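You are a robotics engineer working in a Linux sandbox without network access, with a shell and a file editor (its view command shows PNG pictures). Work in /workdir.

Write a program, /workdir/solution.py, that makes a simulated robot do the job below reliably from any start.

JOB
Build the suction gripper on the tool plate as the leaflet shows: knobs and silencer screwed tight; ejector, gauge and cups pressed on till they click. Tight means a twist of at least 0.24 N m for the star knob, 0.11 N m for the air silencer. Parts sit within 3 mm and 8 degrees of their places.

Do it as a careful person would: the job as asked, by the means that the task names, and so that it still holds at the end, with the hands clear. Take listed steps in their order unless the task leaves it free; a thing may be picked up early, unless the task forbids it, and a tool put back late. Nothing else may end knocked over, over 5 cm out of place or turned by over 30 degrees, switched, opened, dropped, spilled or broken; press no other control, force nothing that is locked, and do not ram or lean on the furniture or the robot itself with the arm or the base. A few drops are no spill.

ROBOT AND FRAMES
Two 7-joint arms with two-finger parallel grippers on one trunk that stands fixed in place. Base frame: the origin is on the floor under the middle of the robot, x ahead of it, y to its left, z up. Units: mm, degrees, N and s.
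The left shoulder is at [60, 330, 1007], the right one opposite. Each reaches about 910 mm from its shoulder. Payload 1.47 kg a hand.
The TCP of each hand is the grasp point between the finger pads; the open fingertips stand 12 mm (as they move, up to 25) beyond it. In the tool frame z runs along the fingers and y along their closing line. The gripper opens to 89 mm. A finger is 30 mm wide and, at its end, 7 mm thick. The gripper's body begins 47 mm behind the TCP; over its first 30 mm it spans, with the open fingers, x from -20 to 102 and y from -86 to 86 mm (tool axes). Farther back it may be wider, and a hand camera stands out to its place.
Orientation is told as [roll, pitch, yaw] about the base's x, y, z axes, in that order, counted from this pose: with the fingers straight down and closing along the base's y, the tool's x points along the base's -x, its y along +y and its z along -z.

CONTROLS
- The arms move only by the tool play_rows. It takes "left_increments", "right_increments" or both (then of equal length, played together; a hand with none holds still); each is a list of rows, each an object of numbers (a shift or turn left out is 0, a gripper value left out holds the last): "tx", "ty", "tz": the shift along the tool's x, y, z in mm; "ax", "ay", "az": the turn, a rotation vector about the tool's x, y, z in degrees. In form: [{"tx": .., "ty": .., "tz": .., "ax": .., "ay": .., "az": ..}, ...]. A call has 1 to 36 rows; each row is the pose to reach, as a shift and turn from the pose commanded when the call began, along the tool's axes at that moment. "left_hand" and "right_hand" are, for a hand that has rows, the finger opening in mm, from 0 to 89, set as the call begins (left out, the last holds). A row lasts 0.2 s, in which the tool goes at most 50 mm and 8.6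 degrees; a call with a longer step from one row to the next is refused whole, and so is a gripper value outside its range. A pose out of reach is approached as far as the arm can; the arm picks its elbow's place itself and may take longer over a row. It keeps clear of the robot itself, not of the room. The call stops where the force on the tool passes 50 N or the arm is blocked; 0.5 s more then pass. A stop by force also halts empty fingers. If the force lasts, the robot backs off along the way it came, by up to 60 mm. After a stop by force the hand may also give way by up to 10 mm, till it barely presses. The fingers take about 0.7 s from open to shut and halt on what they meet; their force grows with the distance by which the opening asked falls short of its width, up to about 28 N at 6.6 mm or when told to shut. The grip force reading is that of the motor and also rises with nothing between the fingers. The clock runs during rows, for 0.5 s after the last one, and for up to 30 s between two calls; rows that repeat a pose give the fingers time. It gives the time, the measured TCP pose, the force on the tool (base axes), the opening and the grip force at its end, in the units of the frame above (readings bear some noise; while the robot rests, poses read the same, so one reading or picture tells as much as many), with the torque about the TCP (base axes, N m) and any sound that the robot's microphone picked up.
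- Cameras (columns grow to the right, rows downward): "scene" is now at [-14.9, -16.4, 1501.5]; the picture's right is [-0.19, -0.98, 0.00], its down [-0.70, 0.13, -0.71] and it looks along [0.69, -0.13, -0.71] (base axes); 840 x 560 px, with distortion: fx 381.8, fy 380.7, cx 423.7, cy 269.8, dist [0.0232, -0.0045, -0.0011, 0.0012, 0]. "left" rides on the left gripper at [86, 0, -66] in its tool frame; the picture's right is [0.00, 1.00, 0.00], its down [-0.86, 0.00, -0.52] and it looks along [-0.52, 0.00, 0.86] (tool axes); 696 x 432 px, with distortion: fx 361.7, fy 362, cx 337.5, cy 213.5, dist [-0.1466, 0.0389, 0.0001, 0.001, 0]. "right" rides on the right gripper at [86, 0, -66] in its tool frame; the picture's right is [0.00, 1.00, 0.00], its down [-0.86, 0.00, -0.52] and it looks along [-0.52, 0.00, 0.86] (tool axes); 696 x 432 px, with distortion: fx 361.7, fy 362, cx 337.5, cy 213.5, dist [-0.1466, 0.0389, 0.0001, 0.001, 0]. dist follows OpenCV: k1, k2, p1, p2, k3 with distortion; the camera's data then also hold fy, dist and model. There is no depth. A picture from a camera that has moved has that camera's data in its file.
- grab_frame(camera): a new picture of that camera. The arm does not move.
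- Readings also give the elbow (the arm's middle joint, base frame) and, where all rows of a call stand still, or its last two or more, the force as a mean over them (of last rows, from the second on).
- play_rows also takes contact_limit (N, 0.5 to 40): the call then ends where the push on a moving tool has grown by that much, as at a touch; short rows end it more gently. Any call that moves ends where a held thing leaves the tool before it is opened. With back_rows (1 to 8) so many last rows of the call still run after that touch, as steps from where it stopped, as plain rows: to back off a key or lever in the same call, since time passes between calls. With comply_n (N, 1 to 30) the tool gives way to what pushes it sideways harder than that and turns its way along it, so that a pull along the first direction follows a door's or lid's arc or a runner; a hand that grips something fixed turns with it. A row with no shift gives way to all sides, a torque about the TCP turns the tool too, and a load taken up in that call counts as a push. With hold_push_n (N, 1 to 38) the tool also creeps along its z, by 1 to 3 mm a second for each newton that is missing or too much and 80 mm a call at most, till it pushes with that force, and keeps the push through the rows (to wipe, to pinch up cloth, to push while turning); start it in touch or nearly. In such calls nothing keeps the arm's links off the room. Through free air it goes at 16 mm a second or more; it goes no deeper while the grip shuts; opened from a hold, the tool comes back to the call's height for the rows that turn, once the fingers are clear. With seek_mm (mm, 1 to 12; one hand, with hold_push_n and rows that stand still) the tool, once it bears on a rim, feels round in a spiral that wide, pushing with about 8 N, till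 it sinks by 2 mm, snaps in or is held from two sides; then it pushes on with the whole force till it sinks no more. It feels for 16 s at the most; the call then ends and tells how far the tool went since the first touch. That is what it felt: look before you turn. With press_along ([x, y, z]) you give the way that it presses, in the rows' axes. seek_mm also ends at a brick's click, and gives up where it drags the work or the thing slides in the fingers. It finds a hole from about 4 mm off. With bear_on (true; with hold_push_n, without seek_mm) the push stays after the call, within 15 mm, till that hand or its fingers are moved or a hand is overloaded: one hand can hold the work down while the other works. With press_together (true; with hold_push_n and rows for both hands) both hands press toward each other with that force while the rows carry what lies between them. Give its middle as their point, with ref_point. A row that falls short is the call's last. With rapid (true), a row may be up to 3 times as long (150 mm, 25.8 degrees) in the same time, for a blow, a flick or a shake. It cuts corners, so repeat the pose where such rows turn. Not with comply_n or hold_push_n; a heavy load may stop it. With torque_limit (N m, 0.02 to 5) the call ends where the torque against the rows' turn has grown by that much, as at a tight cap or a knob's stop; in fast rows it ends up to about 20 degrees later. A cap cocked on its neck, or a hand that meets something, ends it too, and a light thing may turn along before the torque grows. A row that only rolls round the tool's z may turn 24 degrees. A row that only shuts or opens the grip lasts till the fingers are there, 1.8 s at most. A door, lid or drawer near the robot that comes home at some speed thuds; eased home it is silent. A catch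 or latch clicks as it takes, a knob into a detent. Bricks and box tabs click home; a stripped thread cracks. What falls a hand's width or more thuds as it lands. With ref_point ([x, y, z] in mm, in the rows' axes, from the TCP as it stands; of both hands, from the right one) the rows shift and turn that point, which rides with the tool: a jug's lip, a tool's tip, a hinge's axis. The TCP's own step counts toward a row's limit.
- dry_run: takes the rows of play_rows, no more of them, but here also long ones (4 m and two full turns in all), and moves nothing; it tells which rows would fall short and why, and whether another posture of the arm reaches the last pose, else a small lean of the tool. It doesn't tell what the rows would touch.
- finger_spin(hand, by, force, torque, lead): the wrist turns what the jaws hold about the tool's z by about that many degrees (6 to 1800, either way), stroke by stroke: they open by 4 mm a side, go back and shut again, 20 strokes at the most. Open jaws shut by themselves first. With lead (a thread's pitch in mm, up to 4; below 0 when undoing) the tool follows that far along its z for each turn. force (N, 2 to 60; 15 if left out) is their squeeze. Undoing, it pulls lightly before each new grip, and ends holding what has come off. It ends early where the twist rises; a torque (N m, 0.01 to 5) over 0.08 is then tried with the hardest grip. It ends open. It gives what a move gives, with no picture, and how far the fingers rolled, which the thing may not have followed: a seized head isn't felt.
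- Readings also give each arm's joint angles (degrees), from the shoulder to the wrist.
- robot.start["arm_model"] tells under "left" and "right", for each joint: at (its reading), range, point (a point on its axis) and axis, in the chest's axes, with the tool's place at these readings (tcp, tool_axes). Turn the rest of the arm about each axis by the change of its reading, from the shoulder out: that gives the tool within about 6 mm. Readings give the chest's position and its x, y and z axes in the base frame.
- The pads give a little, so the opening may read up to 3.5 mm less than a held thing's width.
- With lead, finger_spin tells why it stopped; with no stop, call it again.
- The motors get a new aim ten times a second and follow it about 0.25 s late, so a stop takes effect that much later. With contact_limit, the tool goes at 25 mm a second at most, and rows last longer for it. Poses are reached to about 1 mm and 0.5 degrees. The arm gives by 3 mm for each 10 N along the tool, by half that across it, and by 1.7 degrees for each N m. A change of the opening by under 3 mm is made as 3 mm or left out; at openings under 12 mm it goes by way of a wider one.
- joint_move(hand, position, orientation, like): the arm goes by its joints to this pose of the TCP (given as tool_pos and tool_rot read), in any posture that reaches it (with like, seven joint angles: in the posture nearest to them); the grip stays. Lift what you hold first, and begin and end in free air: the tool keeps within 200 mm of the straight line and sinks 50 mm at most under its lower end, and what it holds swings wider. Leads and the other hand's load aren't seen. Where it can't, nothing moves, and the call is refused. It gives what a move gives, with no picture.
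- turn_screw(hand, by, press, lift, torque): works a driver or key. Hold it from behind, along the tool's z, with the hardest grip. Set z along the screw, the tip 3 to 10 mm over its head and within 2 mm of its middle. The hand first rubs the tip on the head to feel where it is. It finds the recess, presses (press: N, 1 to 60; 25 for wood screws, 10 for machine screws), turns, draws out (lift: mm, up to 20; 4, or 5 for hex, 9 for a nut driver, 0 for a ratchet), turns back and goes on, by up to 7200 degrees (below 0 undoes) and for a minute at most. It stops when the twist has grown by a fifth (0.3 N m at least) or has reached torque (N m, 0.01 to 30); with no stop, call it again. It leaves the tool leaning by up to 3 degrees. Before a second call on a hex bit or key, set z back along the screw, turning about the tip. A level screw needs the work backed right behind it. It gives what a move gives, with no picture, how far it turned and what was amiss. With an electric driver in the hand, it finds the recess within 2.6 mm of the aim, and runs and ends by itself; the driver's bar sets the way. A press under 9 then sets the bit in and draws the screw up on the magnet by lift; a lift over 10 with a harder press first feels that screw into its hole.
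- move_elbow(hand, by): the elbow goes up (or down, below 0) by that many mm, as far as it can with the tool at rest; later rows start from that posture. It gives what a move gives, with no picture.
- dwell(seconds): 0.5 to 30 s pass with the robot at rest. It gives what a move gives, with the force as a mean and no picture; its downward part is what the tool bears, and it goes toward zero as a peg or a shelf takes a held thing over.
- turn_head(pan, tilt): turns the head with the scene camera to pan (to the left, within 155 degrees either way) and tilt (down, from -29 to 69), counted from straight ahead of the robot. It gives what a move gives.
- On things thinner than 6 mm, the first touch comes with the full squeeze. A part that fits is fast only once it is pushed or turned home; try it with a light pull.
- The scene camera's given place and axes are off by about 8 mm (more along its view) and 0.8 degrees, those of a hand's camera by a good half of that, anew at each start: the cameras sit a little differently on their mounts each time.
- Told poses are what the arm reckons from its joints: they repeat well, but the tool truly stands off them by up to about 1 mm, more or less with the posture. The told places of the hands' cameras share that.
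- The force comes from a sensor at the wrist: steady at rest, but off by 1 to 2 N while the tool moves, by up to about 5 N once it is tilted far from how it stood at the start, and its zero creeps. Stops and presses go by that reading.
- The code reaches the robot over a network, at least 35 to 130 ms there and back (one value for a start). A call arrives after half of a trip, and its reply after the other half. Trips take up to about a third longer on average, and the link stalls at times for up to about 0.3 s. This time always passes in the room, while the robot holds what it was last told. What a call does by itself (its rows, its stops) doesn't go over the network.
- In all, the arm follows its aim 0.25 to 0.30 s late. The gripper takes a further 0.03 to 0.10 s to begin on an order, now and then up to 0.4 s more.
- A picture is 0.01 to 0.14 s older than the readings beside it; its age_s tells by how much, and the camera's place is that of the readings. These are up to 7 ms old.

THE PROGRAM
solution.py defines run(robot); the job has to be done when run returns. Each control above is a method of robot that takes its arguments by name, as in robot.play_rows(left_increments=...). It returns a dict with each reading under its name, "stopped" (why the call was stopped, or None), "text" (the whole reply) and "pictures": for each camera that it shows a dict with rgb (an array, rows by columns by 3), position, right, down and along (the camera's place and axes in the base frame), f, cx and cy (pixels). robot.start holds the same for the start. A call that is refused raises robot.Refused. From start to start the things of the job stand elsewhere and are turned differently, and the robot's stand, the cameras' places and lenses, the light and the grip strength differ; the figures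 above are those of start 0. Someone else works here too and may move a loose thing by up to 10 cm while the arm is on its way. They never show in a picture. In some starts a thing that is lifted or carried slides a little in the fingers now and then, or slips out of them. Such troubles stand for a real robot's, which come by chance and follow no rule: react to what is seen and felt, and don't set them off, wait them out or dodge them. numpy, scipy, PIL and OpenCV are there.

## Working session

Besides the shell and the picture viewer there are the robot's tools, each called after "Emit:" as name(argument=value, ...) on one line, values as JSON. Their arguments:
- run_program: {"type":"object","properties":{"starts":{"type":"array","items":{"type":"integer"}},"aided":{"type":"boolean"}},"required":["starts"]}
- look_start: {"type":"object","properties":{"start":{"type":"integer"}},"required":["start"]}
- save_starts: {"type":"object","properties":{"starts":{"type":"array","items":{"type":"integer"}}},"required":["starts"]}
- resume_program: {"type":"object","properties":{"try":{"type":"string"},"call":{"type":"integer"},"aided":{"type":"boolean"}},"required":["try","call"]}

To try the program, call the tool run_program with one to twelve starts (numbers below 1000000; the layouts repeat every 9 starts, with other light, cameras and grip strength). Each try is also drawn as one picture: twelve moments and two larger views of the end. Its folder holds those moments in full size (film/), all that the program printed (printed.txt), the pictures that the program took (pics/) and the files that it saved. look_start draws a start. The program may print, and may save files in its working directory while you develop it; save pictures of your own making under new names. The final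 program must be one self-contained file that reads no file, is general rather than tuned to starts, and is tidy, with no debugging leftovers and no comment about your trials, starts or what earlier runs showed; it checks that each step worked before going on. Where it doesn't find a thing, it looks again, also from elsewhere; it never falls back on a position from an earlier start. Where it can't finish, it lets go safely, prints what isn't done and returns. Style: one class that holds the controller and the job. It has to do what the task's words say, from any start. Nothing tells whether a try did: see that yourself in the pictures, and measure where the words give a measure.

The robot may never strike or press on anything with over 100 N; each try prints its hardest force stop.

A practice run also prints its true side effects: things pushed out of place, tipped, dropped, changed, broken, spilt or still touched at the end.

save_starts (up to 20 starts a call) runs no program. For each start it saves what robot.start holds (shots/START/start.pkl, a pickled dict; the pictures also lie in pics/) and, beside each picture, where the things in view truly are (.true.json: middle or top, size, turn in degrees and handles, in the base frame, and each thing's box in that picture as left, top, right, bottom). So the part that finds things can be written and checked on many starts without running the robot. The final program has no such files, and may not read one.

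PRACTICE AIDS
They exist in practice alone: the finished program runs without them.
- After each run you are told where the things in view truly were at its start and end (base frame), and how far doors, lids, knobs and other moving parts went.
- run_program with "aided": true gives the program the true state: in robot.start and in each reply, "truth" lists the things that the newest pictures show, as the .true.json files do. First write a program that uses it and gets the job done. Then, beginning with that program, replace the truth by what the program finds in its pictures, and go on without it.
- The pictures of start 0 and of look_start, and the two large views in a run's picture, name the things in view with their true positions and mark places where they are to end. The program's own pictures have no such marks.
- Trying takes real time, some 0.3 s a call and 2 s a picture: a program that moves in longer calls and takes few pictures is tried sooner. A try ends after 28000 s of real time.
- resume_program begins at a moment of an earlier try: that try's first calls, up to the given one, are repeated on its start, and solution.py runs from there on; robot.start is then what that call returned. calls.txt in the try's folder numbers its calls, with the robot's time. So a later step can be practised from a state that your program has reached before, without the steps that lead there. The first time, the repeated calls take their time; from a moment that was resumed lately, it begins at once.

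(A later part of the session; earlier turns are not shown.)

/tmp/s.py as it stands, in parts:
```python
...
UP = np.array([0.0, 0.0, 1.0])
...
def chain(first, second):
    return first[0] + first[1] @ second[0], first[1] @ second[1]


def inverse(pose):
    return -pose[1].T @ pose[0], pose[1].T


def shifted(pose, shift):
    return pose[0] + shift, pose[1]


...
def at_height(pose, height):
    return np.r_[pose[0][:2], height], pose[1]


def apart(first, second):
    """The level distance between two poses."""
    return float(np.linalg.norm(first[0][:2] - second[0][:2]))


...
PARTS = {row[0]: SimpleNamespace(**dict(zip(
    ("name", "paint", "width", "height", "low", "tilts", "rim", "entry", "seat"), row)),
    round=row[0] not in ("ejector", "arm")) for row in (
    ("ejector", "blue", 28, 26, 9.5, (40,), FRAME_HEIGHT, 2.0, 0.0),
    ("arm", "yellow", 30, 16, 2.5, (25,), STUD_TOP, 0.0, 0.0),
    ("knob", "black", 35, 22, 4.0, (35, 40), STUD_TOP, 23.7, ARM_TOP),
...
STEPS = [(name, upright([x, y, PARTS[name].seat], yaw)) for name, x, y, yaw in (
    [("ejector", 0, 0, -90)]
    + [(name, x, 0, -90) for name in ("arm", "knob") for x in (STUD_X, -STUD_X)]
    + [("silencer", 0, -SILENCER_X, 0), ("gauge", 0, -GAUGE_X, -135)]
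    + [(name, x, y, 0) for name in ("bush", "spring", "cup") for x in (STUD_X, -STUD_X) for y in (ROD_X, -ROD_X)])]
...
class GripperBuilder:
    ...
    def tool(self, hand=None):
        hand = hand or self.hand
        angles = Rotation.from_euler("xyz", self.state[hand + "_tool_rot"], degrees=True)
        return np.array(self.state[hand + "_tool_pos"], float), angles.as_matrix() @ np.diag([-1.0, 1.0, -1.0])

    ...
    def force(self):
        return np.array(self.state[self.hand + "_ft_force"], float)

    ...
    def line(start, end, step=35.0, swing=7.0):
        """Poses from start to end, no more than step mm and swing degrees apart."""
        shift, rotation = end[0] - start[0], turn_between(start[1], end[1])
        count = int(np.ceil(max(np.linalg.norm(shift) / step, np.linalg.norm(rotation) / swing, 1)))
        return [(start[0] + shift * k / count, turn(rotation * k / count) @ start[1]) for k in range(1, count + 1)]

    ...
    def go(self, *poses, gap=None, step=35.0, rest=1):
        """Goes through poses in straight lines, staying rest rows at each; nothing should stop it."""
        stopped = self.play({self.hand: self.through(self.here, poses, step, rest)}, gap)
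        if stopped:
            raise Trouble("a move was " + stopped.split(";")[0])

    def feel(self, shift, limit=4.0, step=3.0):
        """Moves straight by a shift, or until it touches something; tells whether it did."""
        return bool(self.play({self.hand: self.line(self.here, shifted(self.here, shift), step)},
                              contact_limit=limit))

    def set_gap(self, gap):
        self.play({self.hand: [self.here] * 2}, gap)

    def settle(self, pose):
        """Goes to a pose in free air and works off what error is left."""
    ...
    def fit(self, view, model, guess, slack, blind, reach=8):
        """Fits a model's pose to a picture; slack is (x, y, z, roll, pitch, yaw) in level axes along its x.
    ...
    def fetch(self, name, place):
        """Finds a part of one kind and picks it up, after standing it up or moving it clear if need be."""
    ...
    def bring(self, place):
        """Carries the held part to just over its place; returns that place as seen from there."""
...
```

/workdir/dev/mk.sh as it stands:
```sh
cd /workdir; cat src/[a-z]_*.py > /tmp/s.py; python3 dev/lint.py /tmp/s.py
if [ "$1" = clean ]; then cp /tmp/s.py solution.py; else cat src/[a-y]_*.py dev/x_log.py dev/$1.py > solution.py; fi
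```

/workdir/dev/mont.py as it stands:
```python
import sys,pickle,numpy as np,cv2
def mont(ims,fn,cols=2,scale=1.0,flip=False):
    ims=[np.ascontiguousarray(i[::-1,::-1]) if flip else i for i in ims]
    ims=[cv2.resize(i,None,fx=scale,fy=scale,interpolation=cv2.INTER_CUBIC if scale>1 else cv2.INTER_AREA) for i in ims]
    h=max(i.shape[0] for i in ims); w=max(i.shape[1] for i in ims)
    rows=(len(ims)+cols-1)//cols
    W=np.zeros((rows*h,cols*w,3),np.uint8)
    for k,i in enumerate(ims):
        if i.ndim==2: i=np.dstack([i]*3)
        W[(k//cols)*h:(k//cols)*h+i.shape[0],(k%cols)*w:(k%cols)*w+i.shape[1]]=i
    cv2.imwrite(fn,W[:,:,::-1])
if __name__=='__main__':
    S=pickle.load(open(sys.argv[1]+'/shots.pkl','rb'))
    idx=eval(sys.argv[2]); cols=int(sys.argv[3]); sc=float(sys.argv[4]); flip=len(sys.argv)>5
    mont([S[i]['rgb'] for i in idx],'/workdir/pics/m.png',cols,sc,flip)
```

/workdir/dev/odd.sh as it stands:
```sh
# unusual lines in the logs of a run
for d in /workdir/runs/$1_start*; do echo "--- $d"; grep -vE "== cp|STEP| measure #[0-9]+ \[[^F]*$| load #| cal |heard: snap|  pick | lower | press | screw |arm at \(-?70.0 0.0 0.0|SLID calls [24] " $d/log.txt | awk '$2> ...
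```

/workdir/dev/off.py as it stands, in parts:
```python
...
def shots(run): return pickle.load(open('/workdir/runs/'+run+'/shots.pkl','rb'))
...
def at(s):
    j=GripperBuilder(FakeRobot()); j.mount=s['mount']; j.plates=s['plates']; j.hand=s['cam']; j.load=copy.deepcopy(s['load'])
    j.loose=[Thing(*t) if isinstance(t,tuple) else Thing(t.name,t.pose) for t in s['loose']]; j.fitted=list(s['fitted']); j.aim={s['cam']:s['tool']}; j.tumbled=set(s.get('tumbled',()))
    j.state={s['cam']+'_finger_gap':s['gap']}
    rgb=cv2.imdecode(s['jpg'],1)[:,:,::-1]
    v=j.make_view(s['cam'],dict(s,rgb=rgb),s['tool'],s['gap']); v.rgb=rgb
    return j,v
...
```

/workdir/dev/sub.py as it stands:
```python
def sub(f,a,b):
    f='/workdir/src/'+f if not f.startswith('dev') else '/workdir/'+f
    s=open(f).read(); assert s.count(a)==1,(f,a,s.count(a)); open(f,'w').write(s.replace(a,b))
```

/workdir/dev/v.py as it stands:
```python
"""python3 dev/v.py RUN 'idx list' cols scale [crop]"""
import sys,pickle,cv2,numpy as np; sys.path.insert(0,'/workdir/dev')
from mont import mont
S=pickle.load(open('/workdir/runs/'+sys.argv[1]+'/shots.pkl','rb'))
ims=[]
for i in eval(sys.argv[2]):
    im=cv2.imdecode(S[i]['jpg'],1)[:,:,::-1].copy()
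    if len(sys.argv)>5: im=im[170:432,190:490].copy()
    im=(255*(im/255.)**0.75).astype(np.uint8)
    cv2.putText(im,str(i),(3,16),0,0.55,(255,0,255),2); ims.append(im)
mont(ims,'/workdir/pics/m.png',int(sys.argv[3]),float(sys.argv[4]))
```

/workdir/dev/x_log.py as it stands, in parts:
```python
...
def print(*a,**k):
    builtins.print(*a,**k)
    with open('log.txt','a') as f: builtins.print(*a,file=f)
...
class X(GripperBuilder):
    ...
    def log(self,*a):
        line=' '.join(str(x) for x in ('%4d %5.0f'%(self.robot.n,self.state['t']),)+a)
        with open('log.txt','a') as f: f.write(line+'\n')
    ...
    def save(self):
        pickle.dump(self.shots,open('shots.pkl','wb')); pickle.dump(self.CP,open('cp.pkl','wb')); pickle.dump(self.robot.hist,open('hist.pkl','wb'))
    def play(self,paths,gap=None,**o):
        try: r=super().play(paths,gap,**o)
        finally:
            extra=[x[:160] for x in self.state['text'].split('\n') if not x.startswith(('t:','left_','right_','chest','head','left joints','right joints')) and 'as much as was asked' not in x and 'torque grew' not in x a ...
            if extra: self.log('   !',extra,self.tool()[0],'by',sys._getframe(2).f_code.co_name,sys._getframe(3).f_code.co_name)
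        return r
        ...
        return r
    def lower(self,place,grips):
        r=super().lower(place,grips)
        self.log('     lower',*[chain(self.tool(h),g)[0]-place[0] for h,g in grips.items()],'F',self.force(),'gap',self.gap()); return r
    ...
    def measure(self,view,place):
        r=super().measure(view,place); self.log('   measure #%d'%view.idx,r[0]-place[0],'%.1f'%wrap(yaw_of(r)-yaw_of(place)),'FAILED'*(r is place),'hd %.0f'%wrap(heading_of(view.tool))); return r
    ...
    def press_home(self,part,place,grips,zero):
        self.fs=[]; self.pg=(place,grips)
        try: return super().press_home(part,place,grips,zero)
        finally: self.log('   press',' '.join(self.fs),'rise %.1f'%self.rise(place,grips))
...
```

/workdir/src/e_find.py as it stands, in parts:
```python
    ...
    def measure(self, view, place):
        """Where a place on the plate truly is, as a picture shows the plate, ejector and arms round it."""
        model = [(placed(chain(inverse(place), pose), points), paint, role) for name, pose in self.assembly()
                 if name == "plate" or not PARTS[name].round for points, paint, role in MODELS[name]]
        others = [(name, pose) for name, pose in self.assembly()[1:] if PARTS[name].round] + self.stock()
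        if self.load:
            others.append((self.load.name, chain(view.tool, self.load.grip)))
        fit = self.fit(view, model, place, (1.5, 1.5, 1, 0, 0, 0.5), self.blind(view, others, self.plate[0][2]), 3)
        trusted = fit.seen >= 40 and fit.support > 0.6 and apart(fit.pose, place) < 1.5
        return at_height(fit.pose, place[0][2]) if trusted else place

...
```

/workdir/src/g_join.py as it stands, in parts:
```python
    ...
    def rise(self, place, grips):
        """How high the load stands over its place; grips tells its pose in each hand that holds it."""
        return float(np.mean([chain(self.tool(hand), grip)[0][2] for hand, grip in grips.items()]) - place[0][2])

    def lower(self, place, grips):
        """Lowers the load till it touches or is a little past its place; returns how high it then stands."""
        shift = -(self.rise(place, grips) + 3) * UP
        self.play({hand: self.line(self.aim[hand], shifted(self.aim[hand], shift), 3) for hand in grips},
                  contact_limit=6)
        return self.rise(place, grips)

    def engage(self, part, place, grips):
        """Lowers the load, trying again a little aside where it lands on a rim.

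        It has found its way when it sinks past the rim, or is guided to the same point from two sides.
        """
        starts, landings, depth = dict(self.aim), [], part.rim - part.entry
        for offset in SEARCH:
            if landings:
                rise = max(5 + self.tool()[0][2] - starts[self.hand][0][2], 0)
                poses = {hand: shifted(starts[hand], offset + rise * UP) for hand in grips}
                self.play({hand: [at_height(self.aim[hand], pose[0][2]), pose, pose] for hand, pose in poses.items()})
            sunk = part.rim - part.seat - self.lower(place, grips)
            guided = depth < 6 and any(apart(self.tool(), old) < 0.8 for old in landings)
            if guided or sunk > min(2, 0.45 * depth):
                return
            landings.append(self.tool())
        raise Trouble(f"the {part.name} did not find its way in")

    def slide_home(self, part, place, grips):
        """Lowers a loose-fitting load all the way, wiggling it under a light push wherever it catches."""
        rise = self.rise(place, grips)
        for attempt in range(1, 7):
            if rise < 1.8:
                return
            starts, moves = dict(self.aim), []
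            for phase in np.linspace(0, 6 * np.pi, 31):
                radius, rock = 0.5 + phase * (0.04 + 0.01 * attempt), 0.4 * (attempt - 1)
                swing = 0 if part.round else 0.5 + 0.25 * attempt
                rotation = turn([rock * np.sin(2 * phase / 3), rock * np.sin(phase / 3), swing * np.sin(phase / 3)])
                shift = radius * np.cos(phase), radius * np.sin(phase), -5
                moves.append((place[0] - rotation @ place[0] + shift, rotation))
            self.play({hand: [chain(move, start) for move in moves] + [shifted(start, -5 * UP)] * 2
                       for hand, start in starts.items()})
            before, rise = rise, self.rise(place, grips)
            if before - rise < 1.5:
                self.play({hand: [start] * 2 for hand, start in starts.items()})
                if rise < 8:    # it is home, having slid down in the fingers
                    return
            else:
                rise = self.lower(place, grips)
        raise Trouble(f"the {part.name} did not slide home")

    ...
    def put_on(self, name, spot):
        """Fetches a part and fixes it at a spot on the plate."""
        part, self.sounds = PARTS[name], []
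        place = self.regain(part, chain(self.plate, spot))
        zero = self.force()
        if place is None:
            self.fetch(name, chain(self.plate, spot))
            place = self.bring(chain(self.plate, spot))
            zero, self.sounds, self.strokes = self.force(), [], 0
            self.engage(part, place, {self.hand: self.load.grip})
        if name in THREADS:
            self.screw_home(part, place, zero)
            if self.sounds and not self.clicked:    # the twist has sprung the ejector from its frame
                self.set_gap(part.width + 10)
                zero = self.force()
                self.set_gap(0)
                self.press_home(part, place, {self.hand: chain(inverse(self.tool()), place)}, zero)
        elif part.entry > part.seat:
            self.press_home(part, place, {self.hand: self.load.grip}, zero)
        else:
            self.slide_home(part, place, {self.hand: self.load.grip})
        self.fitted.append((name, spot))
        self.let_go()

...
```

```bash
cd /workdir; sh dev/odd.sh 034 | grep -vE "route: tried|SWING.*by run|FAILED hd|SWING.*by work|felt after|grasp True|set down" | cut -c1-230 | head -90
```

```text
--- /workdir/runs/034_start51
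 874  1536   SHIFT cup (715.1 -147.3 740.3 y0 t0) right hd 70 tilt 60 room 9.4  #93
 895  1575   notice #95 0.1s +cup[ 540 -191] missing {}
The suction gripper is built.
 934  1623 END real 1961 cpu 48
--- /workdir/runs/034_start61
 306   561    MISPREDICTED [-27  21  40 131  77 -16 -78] [  2  18   9 126 103  -6 -99]
The suction gripper is built.
 919  1574 END real 1832 cpu 33
--- /workdir/runs/034_start62
  87   119   SHIFT cup (744.0 -143.1 739.0 y0 t0) right hd 30 tilt 30 room 14.0  #20
 108   149   notice #22 0.2s +cup[ 543 -452] missing {}
 465   877   notice #45 0.1s -silencer[819 296] missing {'silencer': 1}
 466   878   PICK FAILED None 33.3
 470   882   notice #46 0.1s +silencer[783 204] missing {}
 598  1111    MISPREDICTED [  5  11  24 148  27 -20 -22] [ 39  10 -17 149  -1 -18   4]
The suction gripper is built.
 944  1569 END real 1877 cpu 36
--- /workdir/runs/034_start63
  85   121   SHIFT spring (612.9 -102.9 740.9 y0 t0) right hd 60 tilt 30 room 10.1 slant #20
 107   151   notice #22 0.1s +spring[ 540 -491] missing {}
Trouble: the silencer did not click home.
 570  1120    REGAIN True
The suction gripper is built.
 986  1715 END real 2025 cpu 34
--- /workdir/runs/034_start64
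  68    88   notice #23 1.7s +bush[ 525 -155] missing {}
  70    93    MISPREDICTED [-44 -19  41 136  27  29 -23] [-115   32  118  134  -49   38   32]
The suction gripper is built.
 916  1499 END real 1773 cpu 40
--- /workdir/runs/034_start65
 648  1215    ! ['stopped in row 4 (right hand): the held thing left the tool; the commanded pose is now the measured one'] [ 693.3 -176.3  833.1] by travel travel
Trouble: a part slipped out of the fingers.
 656  1225   notice #66 0.2s +bush[ 692 -185] missing {}
 669  1238    ! ['stopped in row 4 (right hand): the held thing left the tool; the commanded pose is now the measured one'] [ 686.5 -188.4  835.3] by travel travel
Trouble: a part slipped out of the fingers.
 674  1243   notice #70 0.2s +bush[ 696 -129] missing {}
The suction gripper is built.
 954  1613 END real 1876 cpu 38
--- /workdir/runs/034_start66
  57    78    grasp False gap 36.8
  58    79   PICK FAILED None 36.8
  61    81   notice #18 0.9s -ejector[703 393] missing {'ejector': 1}
  64    86   notice #19 1.9s +ejector[792 423] missing {}
  67    91   SHIFT ejector (792.5 422.3 738.9 y-72 t0) left hd -52 tilt 30 room 24.8  #20
  88   118   notice #22 1.0s +ejector[679 452] missing {}
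 133   174   SHIFT cup (738.4 -155.5 741.5 y0 t0) right hd 50 tilt 30 room 12.2  #27
 152   202   notice #29 0.2s +cup[ 559 -492] missing {}
Trouble: the silencer has shifted in the fingers.
 529   954   notice #55 0.1s +silencer[762 338] missing {}
The suction gripper is built.
1018  1658 END real 1933 cpu 40
--- /workdir/runs/034_start67
  88   121   SHIFT bush (625.6 -94.5 739.6 y0 t0) right hd 60 tilt 45 room 3.6 slant #21
 110   156   notice #23 0.1s +bush[ 539 -491] missing {}
The suction gripper is built.
 932  1567 END real 1836 cpu 40
--- /workdir/runs/034_start68
  44    61   notice #16 2.0s +knob[576 398] missing {}
  88   123   SHIFT cup (817.0 -122.1 740.7 y0 t0) right hd 50 tilt 45 room 4.3  #21
 110   158   notice #23 0.2s +cup[ 542 -470] missing {}
 747  1320    ! ['stopped in row 5 (right hand): the held thing left the tool; the commanded pose is now the measured one'] [ 535.3 -247.1  792.1] by travel travel
Trouble: a part slipped out of the fingers.
 752  1327   notice #64 0.2s +bush[ 521 -286] missing {}
 754  1332    MISPREDICTED [-32   2  31 160 -16 -22   6] [ -1   2  -1 160 -19 -22   9]
The suction gripper is built.
1036  1704 END real 2001 cpu 35
--- /workdir/runs/034_start69
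  94   125   SHIFT cup (714.3 -146.8 739.2 y0 t0) right hd 30 tilt 30 room 12.4  #23
 115   154   notice #25 0.1s +cup[ 540 -491] missing {}
The suction gripper is built.
 940  1579 END real 1853 cpu 36
--- /workdir/runs/034_start70
 313   568    ! ['stopped in row 11 (left hand): the held thing left the tool; the commanded pose is now the measured one'] [614.5 169.6 840.4] by travel travel
Trouble: a part slipped out of the fingers.
 318   573   notice #40 1.6s +knob[612 217] missing {}
The suction gripper is built.
 939  1589 END real 1883 cpu 37
--- /workdir/runs/034_start71
  89   121   SHIFT cup (742.7 -142.8 739.4 y0 t0) right hd 30 tilt 30 room 13.6  #20
 110   150   notice #22 0.2s +cup[ 540 -471] missing {}
 163   226    MISPREDICTED [-58 -24  53 135  39  33 -31] [-125   25  125  135  -37   32   24]
The suction gripper is built.
 947  1586 END real 1909 cpu 36
```

```bash
cd /workdir; awk '/STEP 5 /,/STEP 7 /' runs/034_start63/log.txt | cut -c1-330
```

```text
 449   887 STEP 5 silencer [  0. -25.  26.]
 452   892   pick silencer (894.8 301.5 740.5 y0 t0) left hd 0 tilt 45 room 26.8  #44
 464   905    load #46 [0.7 0.2 0. ] bias 0.0 sup 0.75/52 gap 24.8 
 467   912    load #47 [ 0. -0.  0.] bias 0.0 sup 0.46/52 gap 24.8 
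 467   912    measure #47 [0. 0. 0.] 0.0 FAILED hd 9
 473   920    ! ['heard: pop'] [700.9 -46.1 857.9] by lower engage
 473   920      lower [ 0.4 -1.   7.4] F [0.7 1.3 1.7] gap 24.8
 475   923      lower [ 1.6 -0.4 11.1] F [0.7 1.2 0.8] gap 24.8
 477   926      lower [ 1.4  2.6 12. ] F [1.6 1.3 1.5] gap 24.8
 479   929      lower [-0.3 -1.   9.1] F [ 3.2 -0.6  0.6] gap 24.8
 481   932      lower [-0.4 -1.   6.9] F [2.  1.1 2.5] gap 24.8
 541  1081    screw 14 -0.11 -0.15 -0.17 -0.18 -0.17 -0.12 | -0.12 -0.13 -0.12 0.05 0.00 0.04 0.23 0.31 0.26 0.25
 564  1111    press 4/-0.1 8/0.1 11/0.0 13/-0.8 17/-0.9 21/-0.9 24/-1.0 26/-1.1 30/-1.3 32/-1.3 rise 6.6
Trouble: the silencer did not click home.
 570  1120    REGAIN True
 587  1158    screw 16 -0.10 -0.16 -0.17 -0.19 -0.18 -0.12 | -0.17 -0.19 -0.18 -0.12 -0.13 -0.12 0.19 0.13 0.28 0.30
 589  1160 == cp 6 real 1313 cpu 22
 589  1160 STEP 6 gauge [ 0. 29. 26.]
 592  1166   pick gauge (809.2 390.0 740.5 y-116 t0) left hd 0 tilt 35 room 405.9  #48
 601  1176    load #50 [ 0.3  0.2 -0. ] bias 0.2 sup 0.90/82 gap 35.6 
 604  1182    load #51 [ 0.  0. -0.] bias 0.2 sup 0.96/82 gap 35.6 
 604  1182    measure #51 [ 0.1 -0.5  0. ] -0.2  hd -16
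 610  1190      lower [0.9 0.1 2.2] F [0.7 1.4 2.7] gap 35.6
 616  1198    ! ['heard: snap, snap'] [706.3  11.8 845.7] by push push
 625  1209    press 5/2.0 8/1.9 13/1.7 15/1.4 18/1.1 20/-0.3 rise -0.3
 627  1212 == cp 7 real 1380 cpu 22
 627  1212 STEP 7 bush [70. 97. 21.]
```

```bash
cd /workdir; awk '/STEP 0 /,/STEP 1 /' runs/034_start63/log.txt | cut -c1-250; grep -l "heard: pop" runs/0[23]*/log.txt; python3 - <<'E'
import pickle,numpy as np
np.set_printoptions(precision=1,suppress=True,linewidth=200)
H=pickle.load(open('runs/034_start63/hist.pkl','rb'))
for n,k,kw,r in H:
    if 466<=n<=484 and k!='dry_run':
        print(n,k,{a:(len(b) if isinstance(b,list) else b) for a,b in kw.items()},np.array(r['left_tool_pos']),np.array(r['left_tool_rot']),np.array(r['left_ft_force']),r['left_finger_gap'],str(r['stopped'])[:90])
E
python3 dev/v.py 034_start63 "[46,47,51,54]" 2 1
```

```text
  42    59 STEP 0 ejector [0. 0. 0.]
  45    65   pick ejector (710.5 353.3 740.5 y-82 t0) left hd -82 tilt 40 room 29.9  #16
  54    76    load #18 [ 0.1 -0.   0. ] bias -1.5 sup 0.79/221 gap 28.1 
  57    82    load #19 [ 0.2 -0.2 -0. ] bias -1.5 sup 0.82/224 gap 28.1 
  57    82    measure #19 [ 0.4 -0.8  0. ] 0.0  hd -90
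  63    90      lower [ 0.6 -0.7  0.9] F [1.  0.8 0.8] gap 28.1
  69    98    ! ['heard: snap'] [709.6 -13.3 822.3] by push push
  78   109    press 6/0.8 10/0.7 13/0.7 18/0.6 21/0.4 24/-0.6 rise -0.6
  80   112 == cp 1 real 112 cpu 9
  80   112 STEP 1 arm [70.  0.  0.]
runs/028_start6/log.txt
runs/032_start45/log.txt
runs/034_start63/log.txt
466 play_rows {'left_increments': 27} [700.5 -45.5 879.9] [  -0.7   45.6 -172. ] [1.2 1.4 1.4] 24.8 None
468 play_rows {'left_increments': 3, 'contact_limit': 6} [700.3 -45.8 865.8] [  -0.7   45.6 -172. ] [1.2 1.4 2. ] 24.8 None
469 play_rows {'left_increments': 2} [700.3 -45.8 865.7] [  -0.7   45.6 -172. ] [1.2 1.5 1.8] 24.8 None
470 play_rows {'left_increments': 2} [700.3 -45.8 866.8] [  -0.6   45.6 -172. ] [1.2 1.2 2.1] 24.8 None
471 play_rows {'left_increments': 2} [700.6 -45.2 866.8] [  -0.8   45.1 -171.6] [1.1 1.4 1.9] 24.8 None
472 play_rows {'left_increments': 2} [700.6 -45.1 866.7] [  -0.8   45.1 -171.6] [1.2 1.3 1.9] 24.8 None
473 play_rows {'left_increments': 7, 'contact_limit': 6} [700.9 -46.1 857.9] [   0.    45.1 -171.4] [0.7 1.3 1.7] 24.8 stopped in row 6 (left hand): the force on the tool changed by as much as was asked; the c
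474 play_rows {'left_increments': 3} [702.7 -45.3 866.1] [  -0.4   45.1 -171.7] [1.  1.5 0.6] 24.8 None
475 play_rows {'left_increments': 7, 'contact_limit': 6} [702.2 -45.7 861.6] [  -0.5   45.  -171.8] [0.7 1.2 0.8] 24.8 stopped in row 5 (left hand): the force on the tool changed by as much as was asked; the c
476 play_rows {'left_increments': 3} [701.4 -42.9 866.7] [  -0.4   45.1 -171.7] [1.4 1.7 0.6] 24.8 None
477 play_rows {'left_increments': 7, 'contact_limit': 6} [701.6 -42.8 862.4] [  -0.6   45.6 -172. ] [1.6 1.3 1.5] 24.8 stopped in row 5 (left hand): the force on the tool changed by as much as was asked; the c
478 play_rows {'left_increments': 3} [699.1 -43.9 867.3] [  -0.1   45.  -171.1] [1.2 1.3 0.4] 24.8 None
479 play_rows {'left_increments': 7, 'contact_limit': 6} [699.8 -45.9 859.5] [   0.4   45.7 -171. ] [ 3.2 -0.6  0.6] 24.8 stopped in row 6 (left hand): the force on the tool changed by as much as was asked; the c
480 play_rows {'left_increments': 3} [699.3 -45.7 867.2] [  -0.5   45.1 -171.6] [1.4 1.2 0.7] 24.8 None
481 play_rows {'left_increments': 7, 'contact_limit': 6} [700.  -46.2 857.4] [  -0.2   45.3 -171.5] [2.  1.1 2.5] 24.8 stopped in row 6 (left hand): the force on the tool changed by as much as was asked; the c
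482 play_rows {'left_increments': 3} [700.2 -46.4 857.3] [  -0.3   45.3 -171.5] [0.7 1.7 5.8] 24.8 None
483 play_rows {'left_increments': 4, 'torque_limit': 0.3} [700.5 -41.4 857. ] [ -0.4  45.4 163. ] [1.5 1.4 5.4] 24.8 None
484 play_rows {'left_increments': 3} [700.4 -41.4 857. ] [ -0.4  45.5 163. ] [2.2 1.6 5.6] 24.8 None
```

View /workdir/pics/m.png

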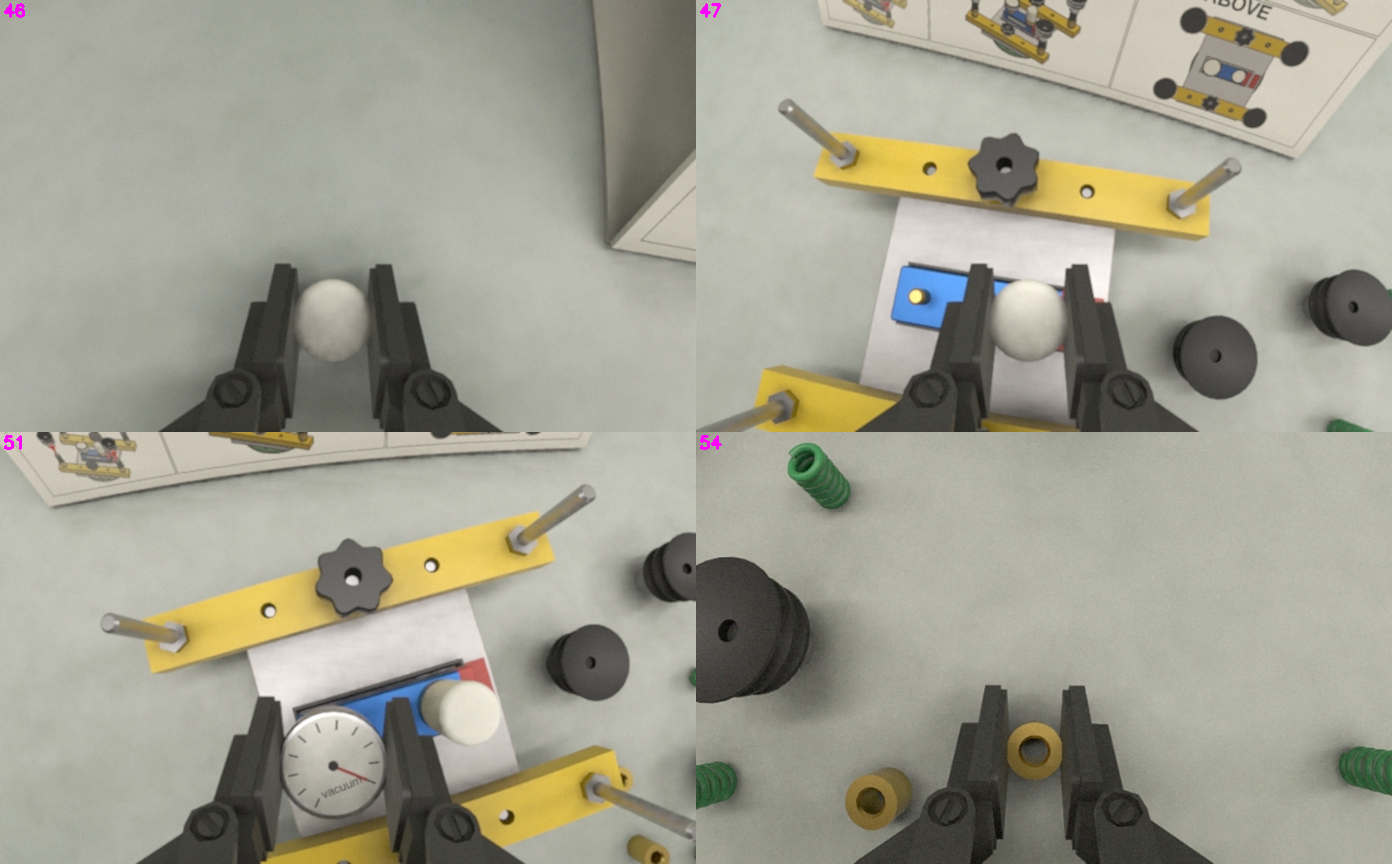

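```bash
cd /workdir; python3 - <<'E'
import glob,re,collections
D=collections.defaultdict(lambda:[0,0]); L=collections.defaultdict(list)
for f in sorted(glob.glob('runs/03*_start*/log.txt')):
    cur=None; seq=[]
    for l in open(f):
        m=re.search(r'STEP (\d+) (\w+)',l)
        if m: cur=m.group(2); st=int(m.group(1))
        if 'measure #' in l: D[cur,st if cur in('arm','knob') else 0]['FAILED' in l]+=1
        if cur in('silencer',) and ('measure' in l or 'lower' in l or 'heard' in l): seq.append(re.sub(r' +',' ',l[11:].split(' gap')[0].split(' hd')[0].strip()))
    if len(seq)>2 or any('FAILED' in s for s in seq): print(f[5:-8],' | '.join(seq)[:330])
print(dict(D))
E
```

```text
032_start45 measure #44 [ 0.6 -0.1 0. ] 0.2 | lower [-0.4 -1. 4.9] F [-0.7 -3.1 -0.2] | ! ['heard: pop'] [707.8 -37.5 856.3] by screw_home put_on
034_start63 measure #47 [0. 0. 0.] 0.0 FAILED | ! ['heard: pop'] [700.9 -46.1 857.9] by lower engage | lower [ 0.4 -1. 7.4] F [0.7 1.3 1.7] | lower [ 1.6 -0.4 11.1] F [0.7 1.2 0.8] | lower [ 1.4 2.6 12. ] F [1.6 1.3 1.5] | lower [-0.3 -1. 9.1] F [ 3.2 -0.6 0.6] | lower [-0.4 -1. 6.9] F [2. 1.1 2.5]
{('ejector', 0): [60, 0], ('arm', 1): [180, 28], ('arm', 2): [58, 1], ('knob', 3): [58, 1], ('knob', 4): [58, 0], ('silencer', 0): [57, 1], ('gauge', 0): [58, 0], ('bush', 0): [228, 3], ('spring', 0): [226, 2], ('cup', 0): [184, 45]}
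```

```bash
cd /workdir; for r in 028_start6 032_start45; do awk '/STEP 5 /,/STEP 7 /' runs/$r/log.txt | cut -c1-250; done
```

```text
 424   767 STEP 5 silencer [  0. -25.  26.]
 427   772   pick silencer (895.2 312.0 739.2 y0 t0) left hd 0 tilt 45 room 65.8  #47
 439   784    load #49 [0.5 0.5 0. ] bias 0.0 sup 0.70/53 gap 24.8 
 442   790    load #50 [-0.1 -0.4  0. ] bias 0.0 sup 0.66/53 gap 24.8 
 442   790    measure #50 [-0.2  0.2  0. ] 0.0  hd 8
 447   796      lower [ 0.5 -0.2  4.7] F [ 0.4  1.3 -0.9] gap 24.8
 488   899    ! ['heard: pop'] [707.7 -40.9 850.2] by screw_home put_on
 489   903    ! ['heard: snap'] [707.3 -45.  852.2] by screw_home put_on
 496   910    screw 14 -0.15 -0.21 -0.19 -0.15 0.04 0.04 0.33 0.26 0.22 0.18
 498   912 == cp 6 real 930 cpu 20
 498   912 STEP 6 gauge [ 0. 29. 26.]
 501   917   pick gauge (726.5 395.7 739.2 y-156 t0) left hd 10 tilt 35 room 405.9  #51
 512   928    load #53 [0.2 0.5 0. ] bias 0.5 sup 0.97/86 gap 35.6 
 515   934    load #54 [0. 0. 0.] bias 0.5 sup 0.98/86 gap 35.6 
 515   934    measure #54 [-0.8  0.2  0. ] 0.1  hd 31
 518   938      lower [0.8 1.1 9.5] F [ 0.8  3.  -0.8] gap 35.6
 521   941    ! ['heard: snap'] [707.7   9.6 844. ] by push push
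 523   943    press 6/9.5 9/9.4 2/0.0 rise 0.0
 525   946 == cp 7 real 960 cpu 21
 525   946 STEP 7 bush [70. 97. 21.]
 416   837 STEP 5 silencer [  0. -25.  26.]
 419   842   pick silencer (895.8 301.4 739.8 y0 t0) left hd 0 tilt 45 room 26.6  #41
 431   855    load #43 [-0. -0. -0.] bias 0.0 sup 0.75/57 gap 24.9 
 434   861    load #44 [ 0.1 -1.1  0. ] bias 0.0 sup 0.63/59 gap 24.9 
 434   861    measure #44 [ 0.6 -0.1  0. ] 0.2  hd 9
 440   869      lower [-0.4 -1.   4.9] F [-0.7 -3.1 -0.2] gap 24.9
 442   872    ! ['heard: pop'] [707.8 -37.5 856.3] by screw_home put_on
 496  1015    screw 15 0.04 0.11 0.16 0.22 0.22 0.17 | 0.20 0.18 0.20 0.17 0.17 0.19 0.52 0.47 0.53 0.57
 516  1039      felt after 3.6 of 10.0 F [ 0.2 -3.7 -0.9]
 516  1039    press 5/-0.1 9/-0.3 12/-0.6 14/-0.6 17/-1.0 22/-1.1 24/-1.2 27/-1.3 31/-1.3 rise -0.4
 518  1042 == cp 6 real 965 cpu 15
 518  1042 STEP 6 gauge [ 0. 29. 26.]
 521  1047   pick gauge (810.3 389.7 739.8 y-118 t0) left hd 0 tilt 35 room 405.9  #45
 532  1058    load #47 [-0.3  0.2  0. ] bias 1.3 sup 0.80/86 gap 35.7 
 535  1064    load #48 [-0.1 -0.2  0. ] bias 1.3 sup 0.92/88 gap 35.7 
 535  1064    measure #48 [ 0.2 -0.1  0. ] 0.0  hd -17
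 541  1072      lower [ 0.7  0.4 10.7] F [-0.7 -2.2 -1.6] gap 35.7
 550  1083    ! ['heard: snap, snap'] [706.5  11.6 843.7] by push push
 559  1094    press 0/6.3 0/3.0 3/2.3 8/2.1 11/1.9 14/1.5 17/1.3 21/1.1 23/-0.7 rise -0.7
 561  1096 == cp 7 real 1017 cpu 16
 561  1096 STEP 7 bush [70. 97. 21.]
```

```bash
cd /workdir; cat dev/res.sh; ls dev/*.py | tr '\n' ' '; cat > dev/pop.py <<'E'
def run(robot):
    j=X(robot,('034_start63',449))
    try:
        name,spot=STEPS[5]; part=PARTS[name]
        j.fetch(name,chain(j.plate,spot)); place=j.bring(chain(j.plate,spot))
        start=j.here; zero=j.force(); g={j.hand:j.load.grip}
        for off in [(0,0),(-.5,-1.5),(-.5,-3),(-.5,-4),(1,-1.5),(2,-1.5),(-2,-1.5),(-3,-1.5),(-.5,0.5),(-.5,1.5),(-.5,-.8),(-.5,-2.3)]:
            j.go(at_height(j.here,start[0][2]-4)); j.settle(shifted(start,np.r_[off,-4]))
            j.feel(-14*UP,limit=4,step=0.6)
            print(off,chain(j.tool(),j.load.grip)[0]-place[0],j.force()-zero,j.sounds)
            if 'pop' in j.sounds: break
    except Exception: print(traceback.format_exc())
    finally: j.save()
E
sh dev/mk.sh pop
```

```text
# usage: res.sh RUN call  -> builds a solution that resumes there
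cd /workdir
cat > dev/resume.py <<F
def run(robot):
    j=X(robot,('$1',$2)); j.prepare=lambda:None
    try:
        j.work(); j.log('END real %.0f'%(time.time()-j.t0))
    except Exception: print(traceback.format_exc())
    finally: j.save()
F
sed -i 's/; j.prepare=lambda:None/; X.prepare=lambda s:None/' dev/resume.py
sh dev/mk.sh resume; grep -E "^ *$2 .*== cp" runs/$1/log.txt
dev/ba.py dev/ba1.py dev/ba2.py dev/base.py dev/col.py dev/e1.py dev/e2.py dev/e3.py dev/e4.py dev/full.py dev/geo.py dev/kin.py dev/lint.py dev/m2.py dev/mont.py dev/off.py dev/resume.py dev/seq.py dev/sub.py dev/t1.py dev/t10.py dev/t11.py dev/t12.py dev/t13.py dev/t14.py dev/t15.py dev/t16.py dev/t17.py dev/t18.py dev/t19.py dev/t2.py dev/t20.py dev/t21.py dev/t22.py dev/t23.py dev/t24.py dev/t25.py dev/t26.py dev/t27.py dev/t28.py dev/t29.py dev/t3.py dev/t30.py dev/t31.py dev/t32.py dev/t33.py dev/t34.py dev/t35.py dev/t36.py dev/t37.py dev/t38.py dev/t4.py dev/t40.py dev/t41.py dev/t42.py dev/t43.py dev/t44.py dev/t45.py dev/t46.py dev/t47.py dev/t48.py dev/t49.py dev/t5.py dev/t50.py dev/t51.py dev/t52.py dev/t53.py dev/t54.py dev/t55.py dev/t56.py dev/t6.py dev/t7.py dev/t8.py dev/t9.py dev/v.py dev/x1.py dev/x2.py dev/x3.py dev/x4.py dev/x5.py dev/x6.py dev/x7.py dev/x8.py dev/x9.py dev/x_common.py dev/x_log.py unused globals ['PIN_TOP', '_', 'lobe', 'skeleton']
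```

Emit:
resume_program(try="034_start63", call=449)

```text
start 63: the program ran to its end; ended at 1010 s after 88 calls; force stops 0; side effects: sg silencer is still touched; picture: runs/035_start63/film.png
truly, at the start (base frame, mm): cup arm middle [673.0, 124.0, 778.0], turned 30.0 degrees; guide bush middle [611.0, -167.0, 748.0], turned 86.0 degrees; coil spring middle [611.0, -103.0, 753.0], turned 106.0 degrees; guide bush middle [550.0, -179.0, 748.0], turned 103.0 degrees; coil spring middle [529.0, -226.0, 753.0], turned 95.0 degrees; cup arm middle [750.0, 245.0, 778.0], turned -3.0 degrees; guide bush middle [530.0, -301.0, 748.0], turned 67.0 degrees; coil spring middle [656.0, -265.0, 753.0], turned 64.0 degrees; guide bush middle [550.0, -356.0, 748.0], turned 119.0 degrees; coil spring middle [749.0, -297.0, 753.0], turned 79.0 degrees; star knob middle [532.0, 306.0, 751.0], turned 61.0 degrees; suction cup middle [739.0, -249.0, 760.0], turned 88.0 degrees; suction cup middle [587.0, -254.0, 760.0], turned 85.0 degrees; star knob middle [544.0, 388.0, 751.0], turned 120.0 degrees; suction cup middle [700.0, -155.0, 760.0], turned 113.0 degrees; suction cup middle [719.0, -365.0, 760.0], turned 117.0 degrees
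truly, at the end (base frame, mm): cup arm middle [780.0, -20.0, 823.0], turned -90.0 degrees; guide bush middle [611.0, -167.0, 748.0], turned 86.0 degrees; coil spring middle [539.0, -490.0, 753.0], turned 46.0 degrees; guide bush middle [550.0, -179.0, 748.0], turned 103.0 degrees; coil spring middle [529.0, -226.0, 753.0], turned 95.0 degrees; cup arm middle [640.0, -20.0, 823.0], turned -90.0 degrees; guide bush middle [530.0, -301.0, 748.0], turned 67.0 degrees; coil spring middle [656.0, -265.0, 753.0], turned 64.0 degrees; guide bush middle [550.0, -356.0, 748.0], turned 119.0 degrees; coil spring middle [749.0, -297.0, 753.0], turned 79.0 degrees; star knob middle [640.0, -20.0, 812.0], turned 46.0 degrees; suction cup middle [739.0, -249.0, 760.0], turned 88.0 degrees; suction cup middle [587.0, -254.0, 760.0], turned 85.0 degrees; star knob middle [780.0, -20.0, 812.0], turned 82.0 degrees; suction cup middle [700.0, -155.0, 760.0], turned 113.0 degrees; suction cup middle [719.0, -365.0, 760.0], turned 117.0 degrees
(0, 0) [ 0.4 -0.   5.3] [ 1.6 -0.5  0.3] []
(-0.5, -1.5) [-0.2 -0.1  5.7] [3.4 0.2 0.2] []
(-0.5, -3) [-0.5 -1.7  7.9] [0.9 1.  1.1] []
(-0.5, -4) [-0.9 -3.3  8.9] [-0.1  0.3  1.3] []
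(1, -1.5) [ 0.1 -0.4  5.8] [-0.4  2.5  0.2] []
(2, -1.5) [ 0.4 -0.   6.1] [-2.4  2.2 -2. ] []
(-2, -1.5) [-2.4 -1.2  9.2] [0.  0.2 1. ] []
(-3, -1.5) [-3.8 -0.9  9.3] [-0.3  0.4  0.9] []
(-0.5, 0.5) [ 0.1 -0.2  6. ] [ 1.4 -0.4 -0.8] []
(-0.5, 1.5) [-1.3  1.7  9. ] [ 0.6 -0.7  0.5] []
(-0.5, -0.8) [-0.  -0.2  6.2] [3.1 0.4 0.3] []
(-0.5, -2.3) [-0.2 -0.   6.3] [-0.6  2.7  1.3] []
```

```bash
cd /workdir/dev; python3 - <<'E'
from sub import sub
sub('g_join.py','''    def lower(self, place, grips):
        """Lowers the load till it touches or is a little past its place; returns how high it then stands."""
        shift = -(self.rise(place, grips) + 3) * UP
        self.play({hand: self.line(self.aim[hand], shifted(self.aim[hand], shift), 3) for hand in grips},
                  contact_limit=6)
''','''    def lower(self, part, place, grips):
        """Lowers the load till it touches or is a little past its place; returns how high it then stands."""
        shift = -(self.rise(place, grips) + 3) * UP
        step, limit = (0.6, 4.5) if part.name == "silencer" else (3, 6)    # a knock can spring the ejector under it
        self.play({hand: self.line(self.aim[hand], shifted(self.aim[hand], shift), step) for hand in grips},
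                  contact_limit=limit)
''')
sub('g_join.py','part.seat - self.lower(place, grips)','part.seat - self.lower(part, place, grips)')
sub('g_join.py','rise = self.lower(place, grips)','rise = self.lower(part, place, grips)')
sub('g_join.py','''            if self.sounds and not self.clicked:    # the twist has sprung the ejector from its frame
                self.set_gap(part.width + 10)
                zero = self.force()
                self.set_gap(0)
                self.press_home(part, place, {self.hand: chain(inverse(self.tool()), place)}, zero)
''','')
sub('dev/x_log.py','''    def lower(self,place,grips):
        r=super().lower(place,grips)''','''    def lower(self,part,place,grips):
        r=super().lower(part,place,grips)''')
E
cd ..; python3 - <<'E'
import glob,re,numpy as np
for name in ('silencer',):
  A=[]
  for f in sorted(glob.glob('runs/03*_start*/log.txt')):
    cur=None
    for l in open(f):
        m=re.search(r'STEP (\d+) (\w+)',l)
        if m: cur=m.group(2)
        m=re.search(r'lower \[(.*?)\] F',l)
        if m and cur==name: A.append([float(x) for x in m.group(1).split()]); cur=None
  print(name,len(A),np.percentile(A,[0,10,50,90,100],axis=0))
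E
cd dev; cat > t57.py <<'E'
from off import *
import re
for run,i in [('034_start63',47)]:
    s=shots(run)[i]; j,v=at(s); place=chain(j.plate,STEPS[5][1])
    ff=j.fit
    def g(*a,**k):
        r=ff(*a,**k); print(r.pose[0]-place[0],r.support,r.seen); return r
    j.fit=g; j.measure(v,place)
E
python3 t57.py
```

```text
silencer 58 [[-0.6 -1.   3.5]
 [-0.2 -0.4  4.2]
 [ 0.3  0.1  4.6]
 [ 0.6  0.4  5.2]
 [ 1.2  0.8  7.4]]
[-0.8  -1.29  0.48] 0.9441176470588235 340
```

```bash
cd /workdir/dev; grep -E "measure|load" ../runs/035_start63/log.txt | cut -c1-150; cat > t58.py <<'E'
from off import *
import re
for f in sorted(glob.glob('/workdir/runs/03[0-4]_start*/log.txt')):
    L=open(f).read().split('\n'); S=None; st=None
    for k,l in enumerate(L):
        m=re.search(r'STEP (\d+) (\w+)',l)
        if m: st=int(m.group(1))
        m=re.search(r'measure #(\d+).*FAILED',l)
        if not m: continue
        S=S or shots(f.split('/')[-2]); s=S[int(m.group(1))]
        if s['by']!='bring': continue
        j,v=at(s); spot=STEPS[2 if st==1 else st][1]; place=chain(j.plate,spot)
        R=[]; ff=j.fit
        def g(*a,**k):
            r=ff(*a,**k); R.append(r); return r
        j.fit=g; j.measure(v,place); r=R[0]
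        low=[]
        for x in L[k+1:]:
            if 'STEP' in x or 'arm at' in x: break
            m2=re.search(r'lower (\[.*?\])',x)
            if m2: low.append(m2.group(1))
        print(f.split('/')[-2],st,STEPS[st][0],(r.pose[0]-place[0]).round(1),'%.2f %d'%(r.support,r.seen),len(low),low[-1:])
E
python3 t58.py
```

```text
 464   905    load #2 [1.  0.3 0. ] bias 0.0 sup 0.71/51 gap 24.8 
 467   911    load #3 [ 0. -0.  0.] bias 0.0 sup 0.52/52 gap 24.8 
 467   911    measure #3 [-0.8 -1.2  0. ] -0.2  hd 9
030_start18 15 cup [0. 0. 0.] 0.00 7 1 ['[0.3 0.3 9.7]']
030_start19 15 cup [-0.3  0.2  0.1] 0.79 38 1 ['[ 0.   0.3 10.5]']
030_start20 15 cup [-0.  -0.3 -0.1] 0.96 26 1 ['[ 0.9 -0.9 10.3]']
030_start23 15 cup [ 0.1  0.2 -0.1] 0.92 37 1 ['[ 1.  -0.2 10.4]']
030_start25 15 cup [ 0.1 -0.4 -0.1] 0.97 32 1 ['[-0.3 -0.2 10.5]']
030_start27 15 cup [ 0.1  0.1 -0.2] 0.92 26 1 ['[ 0.5 -0.8 10. ]']
030_start29 15 cup [-0.5 -0.1  0.2] 0.89 38 1 ['[ 0.7 -0.2 10.3]']
031_start21 15 cup [ 0.5  0.  -0.1] 0.84 38 1 ['[ 0.4 -0.6 10.2]']
031_start23 15 cup [-0.2  0.3 -0.1] 0.87 38 1 ['[ 0.1  0.  10.5]']
031_start28 15 cup [ 0.5 -0.2 -0. ] 0.85 39 1 ['[ 0.8 -0.8 10.5]']
031_start30 15 cup [-0.5 -0.7  0. ] 0.96 25 1 ['[-0.7  0.  10.8]']
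031_start31 15 cup [-0.3  0.2 -0.1] 0.69 39 1 ['[-0.8  0.5 10.2]']
031_start32 15 cup [ 0.2 -0.  -0.2] 1.00 30 1 ['[ 0.2  0.3 10.3]']
031_start33 15 cup [0. 0. 0.] 0.00 5 1 ['[ 0.4 -0.5  9.4]']
031_start34 15 cup [0.2 0.  0. ] 0.94 17 1 ['[ 0.4 -1.3  9.8]']
031_start35 15 cup [ 0.5 -0.3 -0.2] 1.00 35 1 ['[ 0.9 -0.4 10.3]']
031_start36 15 cup [-0.7 -0.3  0. ] 0.73 37 1 ['[-0.2  0.8 10.5]']
031_start37 10 bush [ 0.5 -1.4 -0.5] 0.90 279 1 ['[ 0.9 -1.3  0.3]']
031_start37 15 cup [-0.2  0.1  0.4] 0.94 34 1 ['[ 0.7 -0.1 10.3]']
032_start33 15 cup [0. 0. 0.] 0.00 5 1 ['[ 0.6 -0.3  1. ]']
032_start39 15 cup [0. 0. 0.] 0.00 5 1 ['[-0.1 -0.1 10.1]']
032_start40 15 cup [-0.1 -0.4  0.1] 0.85 33 1 ['[ 0.5 -0.6 10.3]']
032_start41 15 cup [0. 0. 0.] 0.00 3 1 ['[-0.1  0.2 10.1]']
032_start42 15 cup [-0.2 -0.   0. ] 0.86 22 1 ['[-0.   0.6  9.8]']
032_start43 15 cup [-0.5 -0.   0. ] 1.00 14 1 ['[-0.7 -0.1 10.1]']
032_start44 15 cup [-0.   0.  -0.1] 0.83 29 4 ['[-0.8 -0.  10.5]']
032_start45 15 cup [ 0.2 -0.  -0.2] 0.90 10 1 ['[ 0.  -0.3 10.1]']
033_start49 15 cup [ 0.1 -0.6 -0.1] 0.88 33 1 ['[ 0.5 -0.1 10. ]']
033_start50 15 cup [-0.1  0.  -0.1] 0.94 34 1 ['[ 0.7 -0.1 10.1]']
033_start52 1 arm [ 1.9  1.  -0.3] 0.95 342 3 ['[ 1.2  0.9 -0.5]']
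033_start52 2 arm [1.5 0.7 0. ] 0.91 369 2 ['[ 1.1  1.1 -0.3]']
033_start54 15 cup [-0.5  0.2  0.2] 0.89 27 1 ['[-0.  -0.  10.4]']
033_start55 15 cup [-0.4 -0.1  0.1] 0.74 34 1 ['[ 0.6  0.5 10.4]']
033_start56 15 cup [-0.  -0.   0.1] 1.00 9 1 ['[ 0.8  0.5 10.4]']
033_start57 7 bush [ 1.4 -0.8  0.8] 0.93 69 1 ['[ 0.8 -0.4 -0.5]']
033_start57 11 spring [ 1.3 -1.1  0.7] 0.89 73 1 ['[ 0.5 -0.5 -0.5]']
033_start58 15 cup [-0.4 -0.1  0.2] 0.72 32 1 ['[-0.4  0.8 10.3]']
033_start60 15 cup [0. 0. 0.] 0.00 4 1 ['[0.5 0.6 0.4]']
034_start51 15 cup [-0.4  0.1  0.2] 1.00 31 1 ['[ 0.7  0.4 10.5]']
034_start61 15 cup [ 0.4 -0.  -0.4] 0.95 19 1 ['[ 0.2  0.5 10.2]']
034_start62 15 cup [0. 0. 0.] 0.00 3 1 ['[ 0.  -0.5 10.5]']
034_start63 5 silencer [-0.8 -1.3  0.5] 0.94 340 5 ['[-0.4 -1.   6.9]']
034_start63 15 cup [-0.1  0.1  0.2] 0.92 36 1 ['[ 0.6  0.1 10.7]']
034_start64 15 cup [ 0.2 -0.6  0. ] 0.91 34 1 ['[ 0.4 -0.6 10.5]']
034_start65 7 bush [-1.1  1.2  0.2] 0.97 95 1 ['[-0.4  0.9  1. ]']
034_start65 11 spring [-1.2  1.7 -0.1] 0.97 86 4 ['[-0.5  2.2  1.3]']
034_start65 15 cup [-1.1  1.5  0.8] 0.95 38 1 ['[-0.2  1.6 10.5]']
034_start66 15 cup [0. 0. 0.] 0.00 9 1 ['[ 0.1  0.5 10.7]']
034_start67 3 knob [0.5 1.5 0.1] 0.96 211 1 ['[-0.   1.9  8.1]']
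034_start67 15 cup [-0.5  0.1  0. ] 0.80 35 1 ['[ 0.1  0.2 10.1]']
034_start68 15 cup [-0.8  0.3  0.1] 0.78 18 1 ['[ 0.1  0.1 10.6]']
034_start69 15 cup [0. 0. 0.] 0.00 5 1 ['[0.4 0.3 0.8]']
034_start70 15 cup [ 0.3  0.  -0.2] 0.92 13 1 ['[ 0.5  0.1 10.4]']
034_start71 15 cup [ 0.4  0.2 -0.3] 0.87 39 1 ['[ 0.8 -0.1  9.9]']
```

```bash
cd /workdir/dev; python3 - <<'E'
from sub import sub
sub('e_find.py','apart(fit.pose, place) < 1.5','apart(fit.pose, place) < 2.5')
E
cd ..; sh dev/mk.sh full
```

```text
unused globals ['PIN_TOP', '_', 'lobe', 'skeleton']
```

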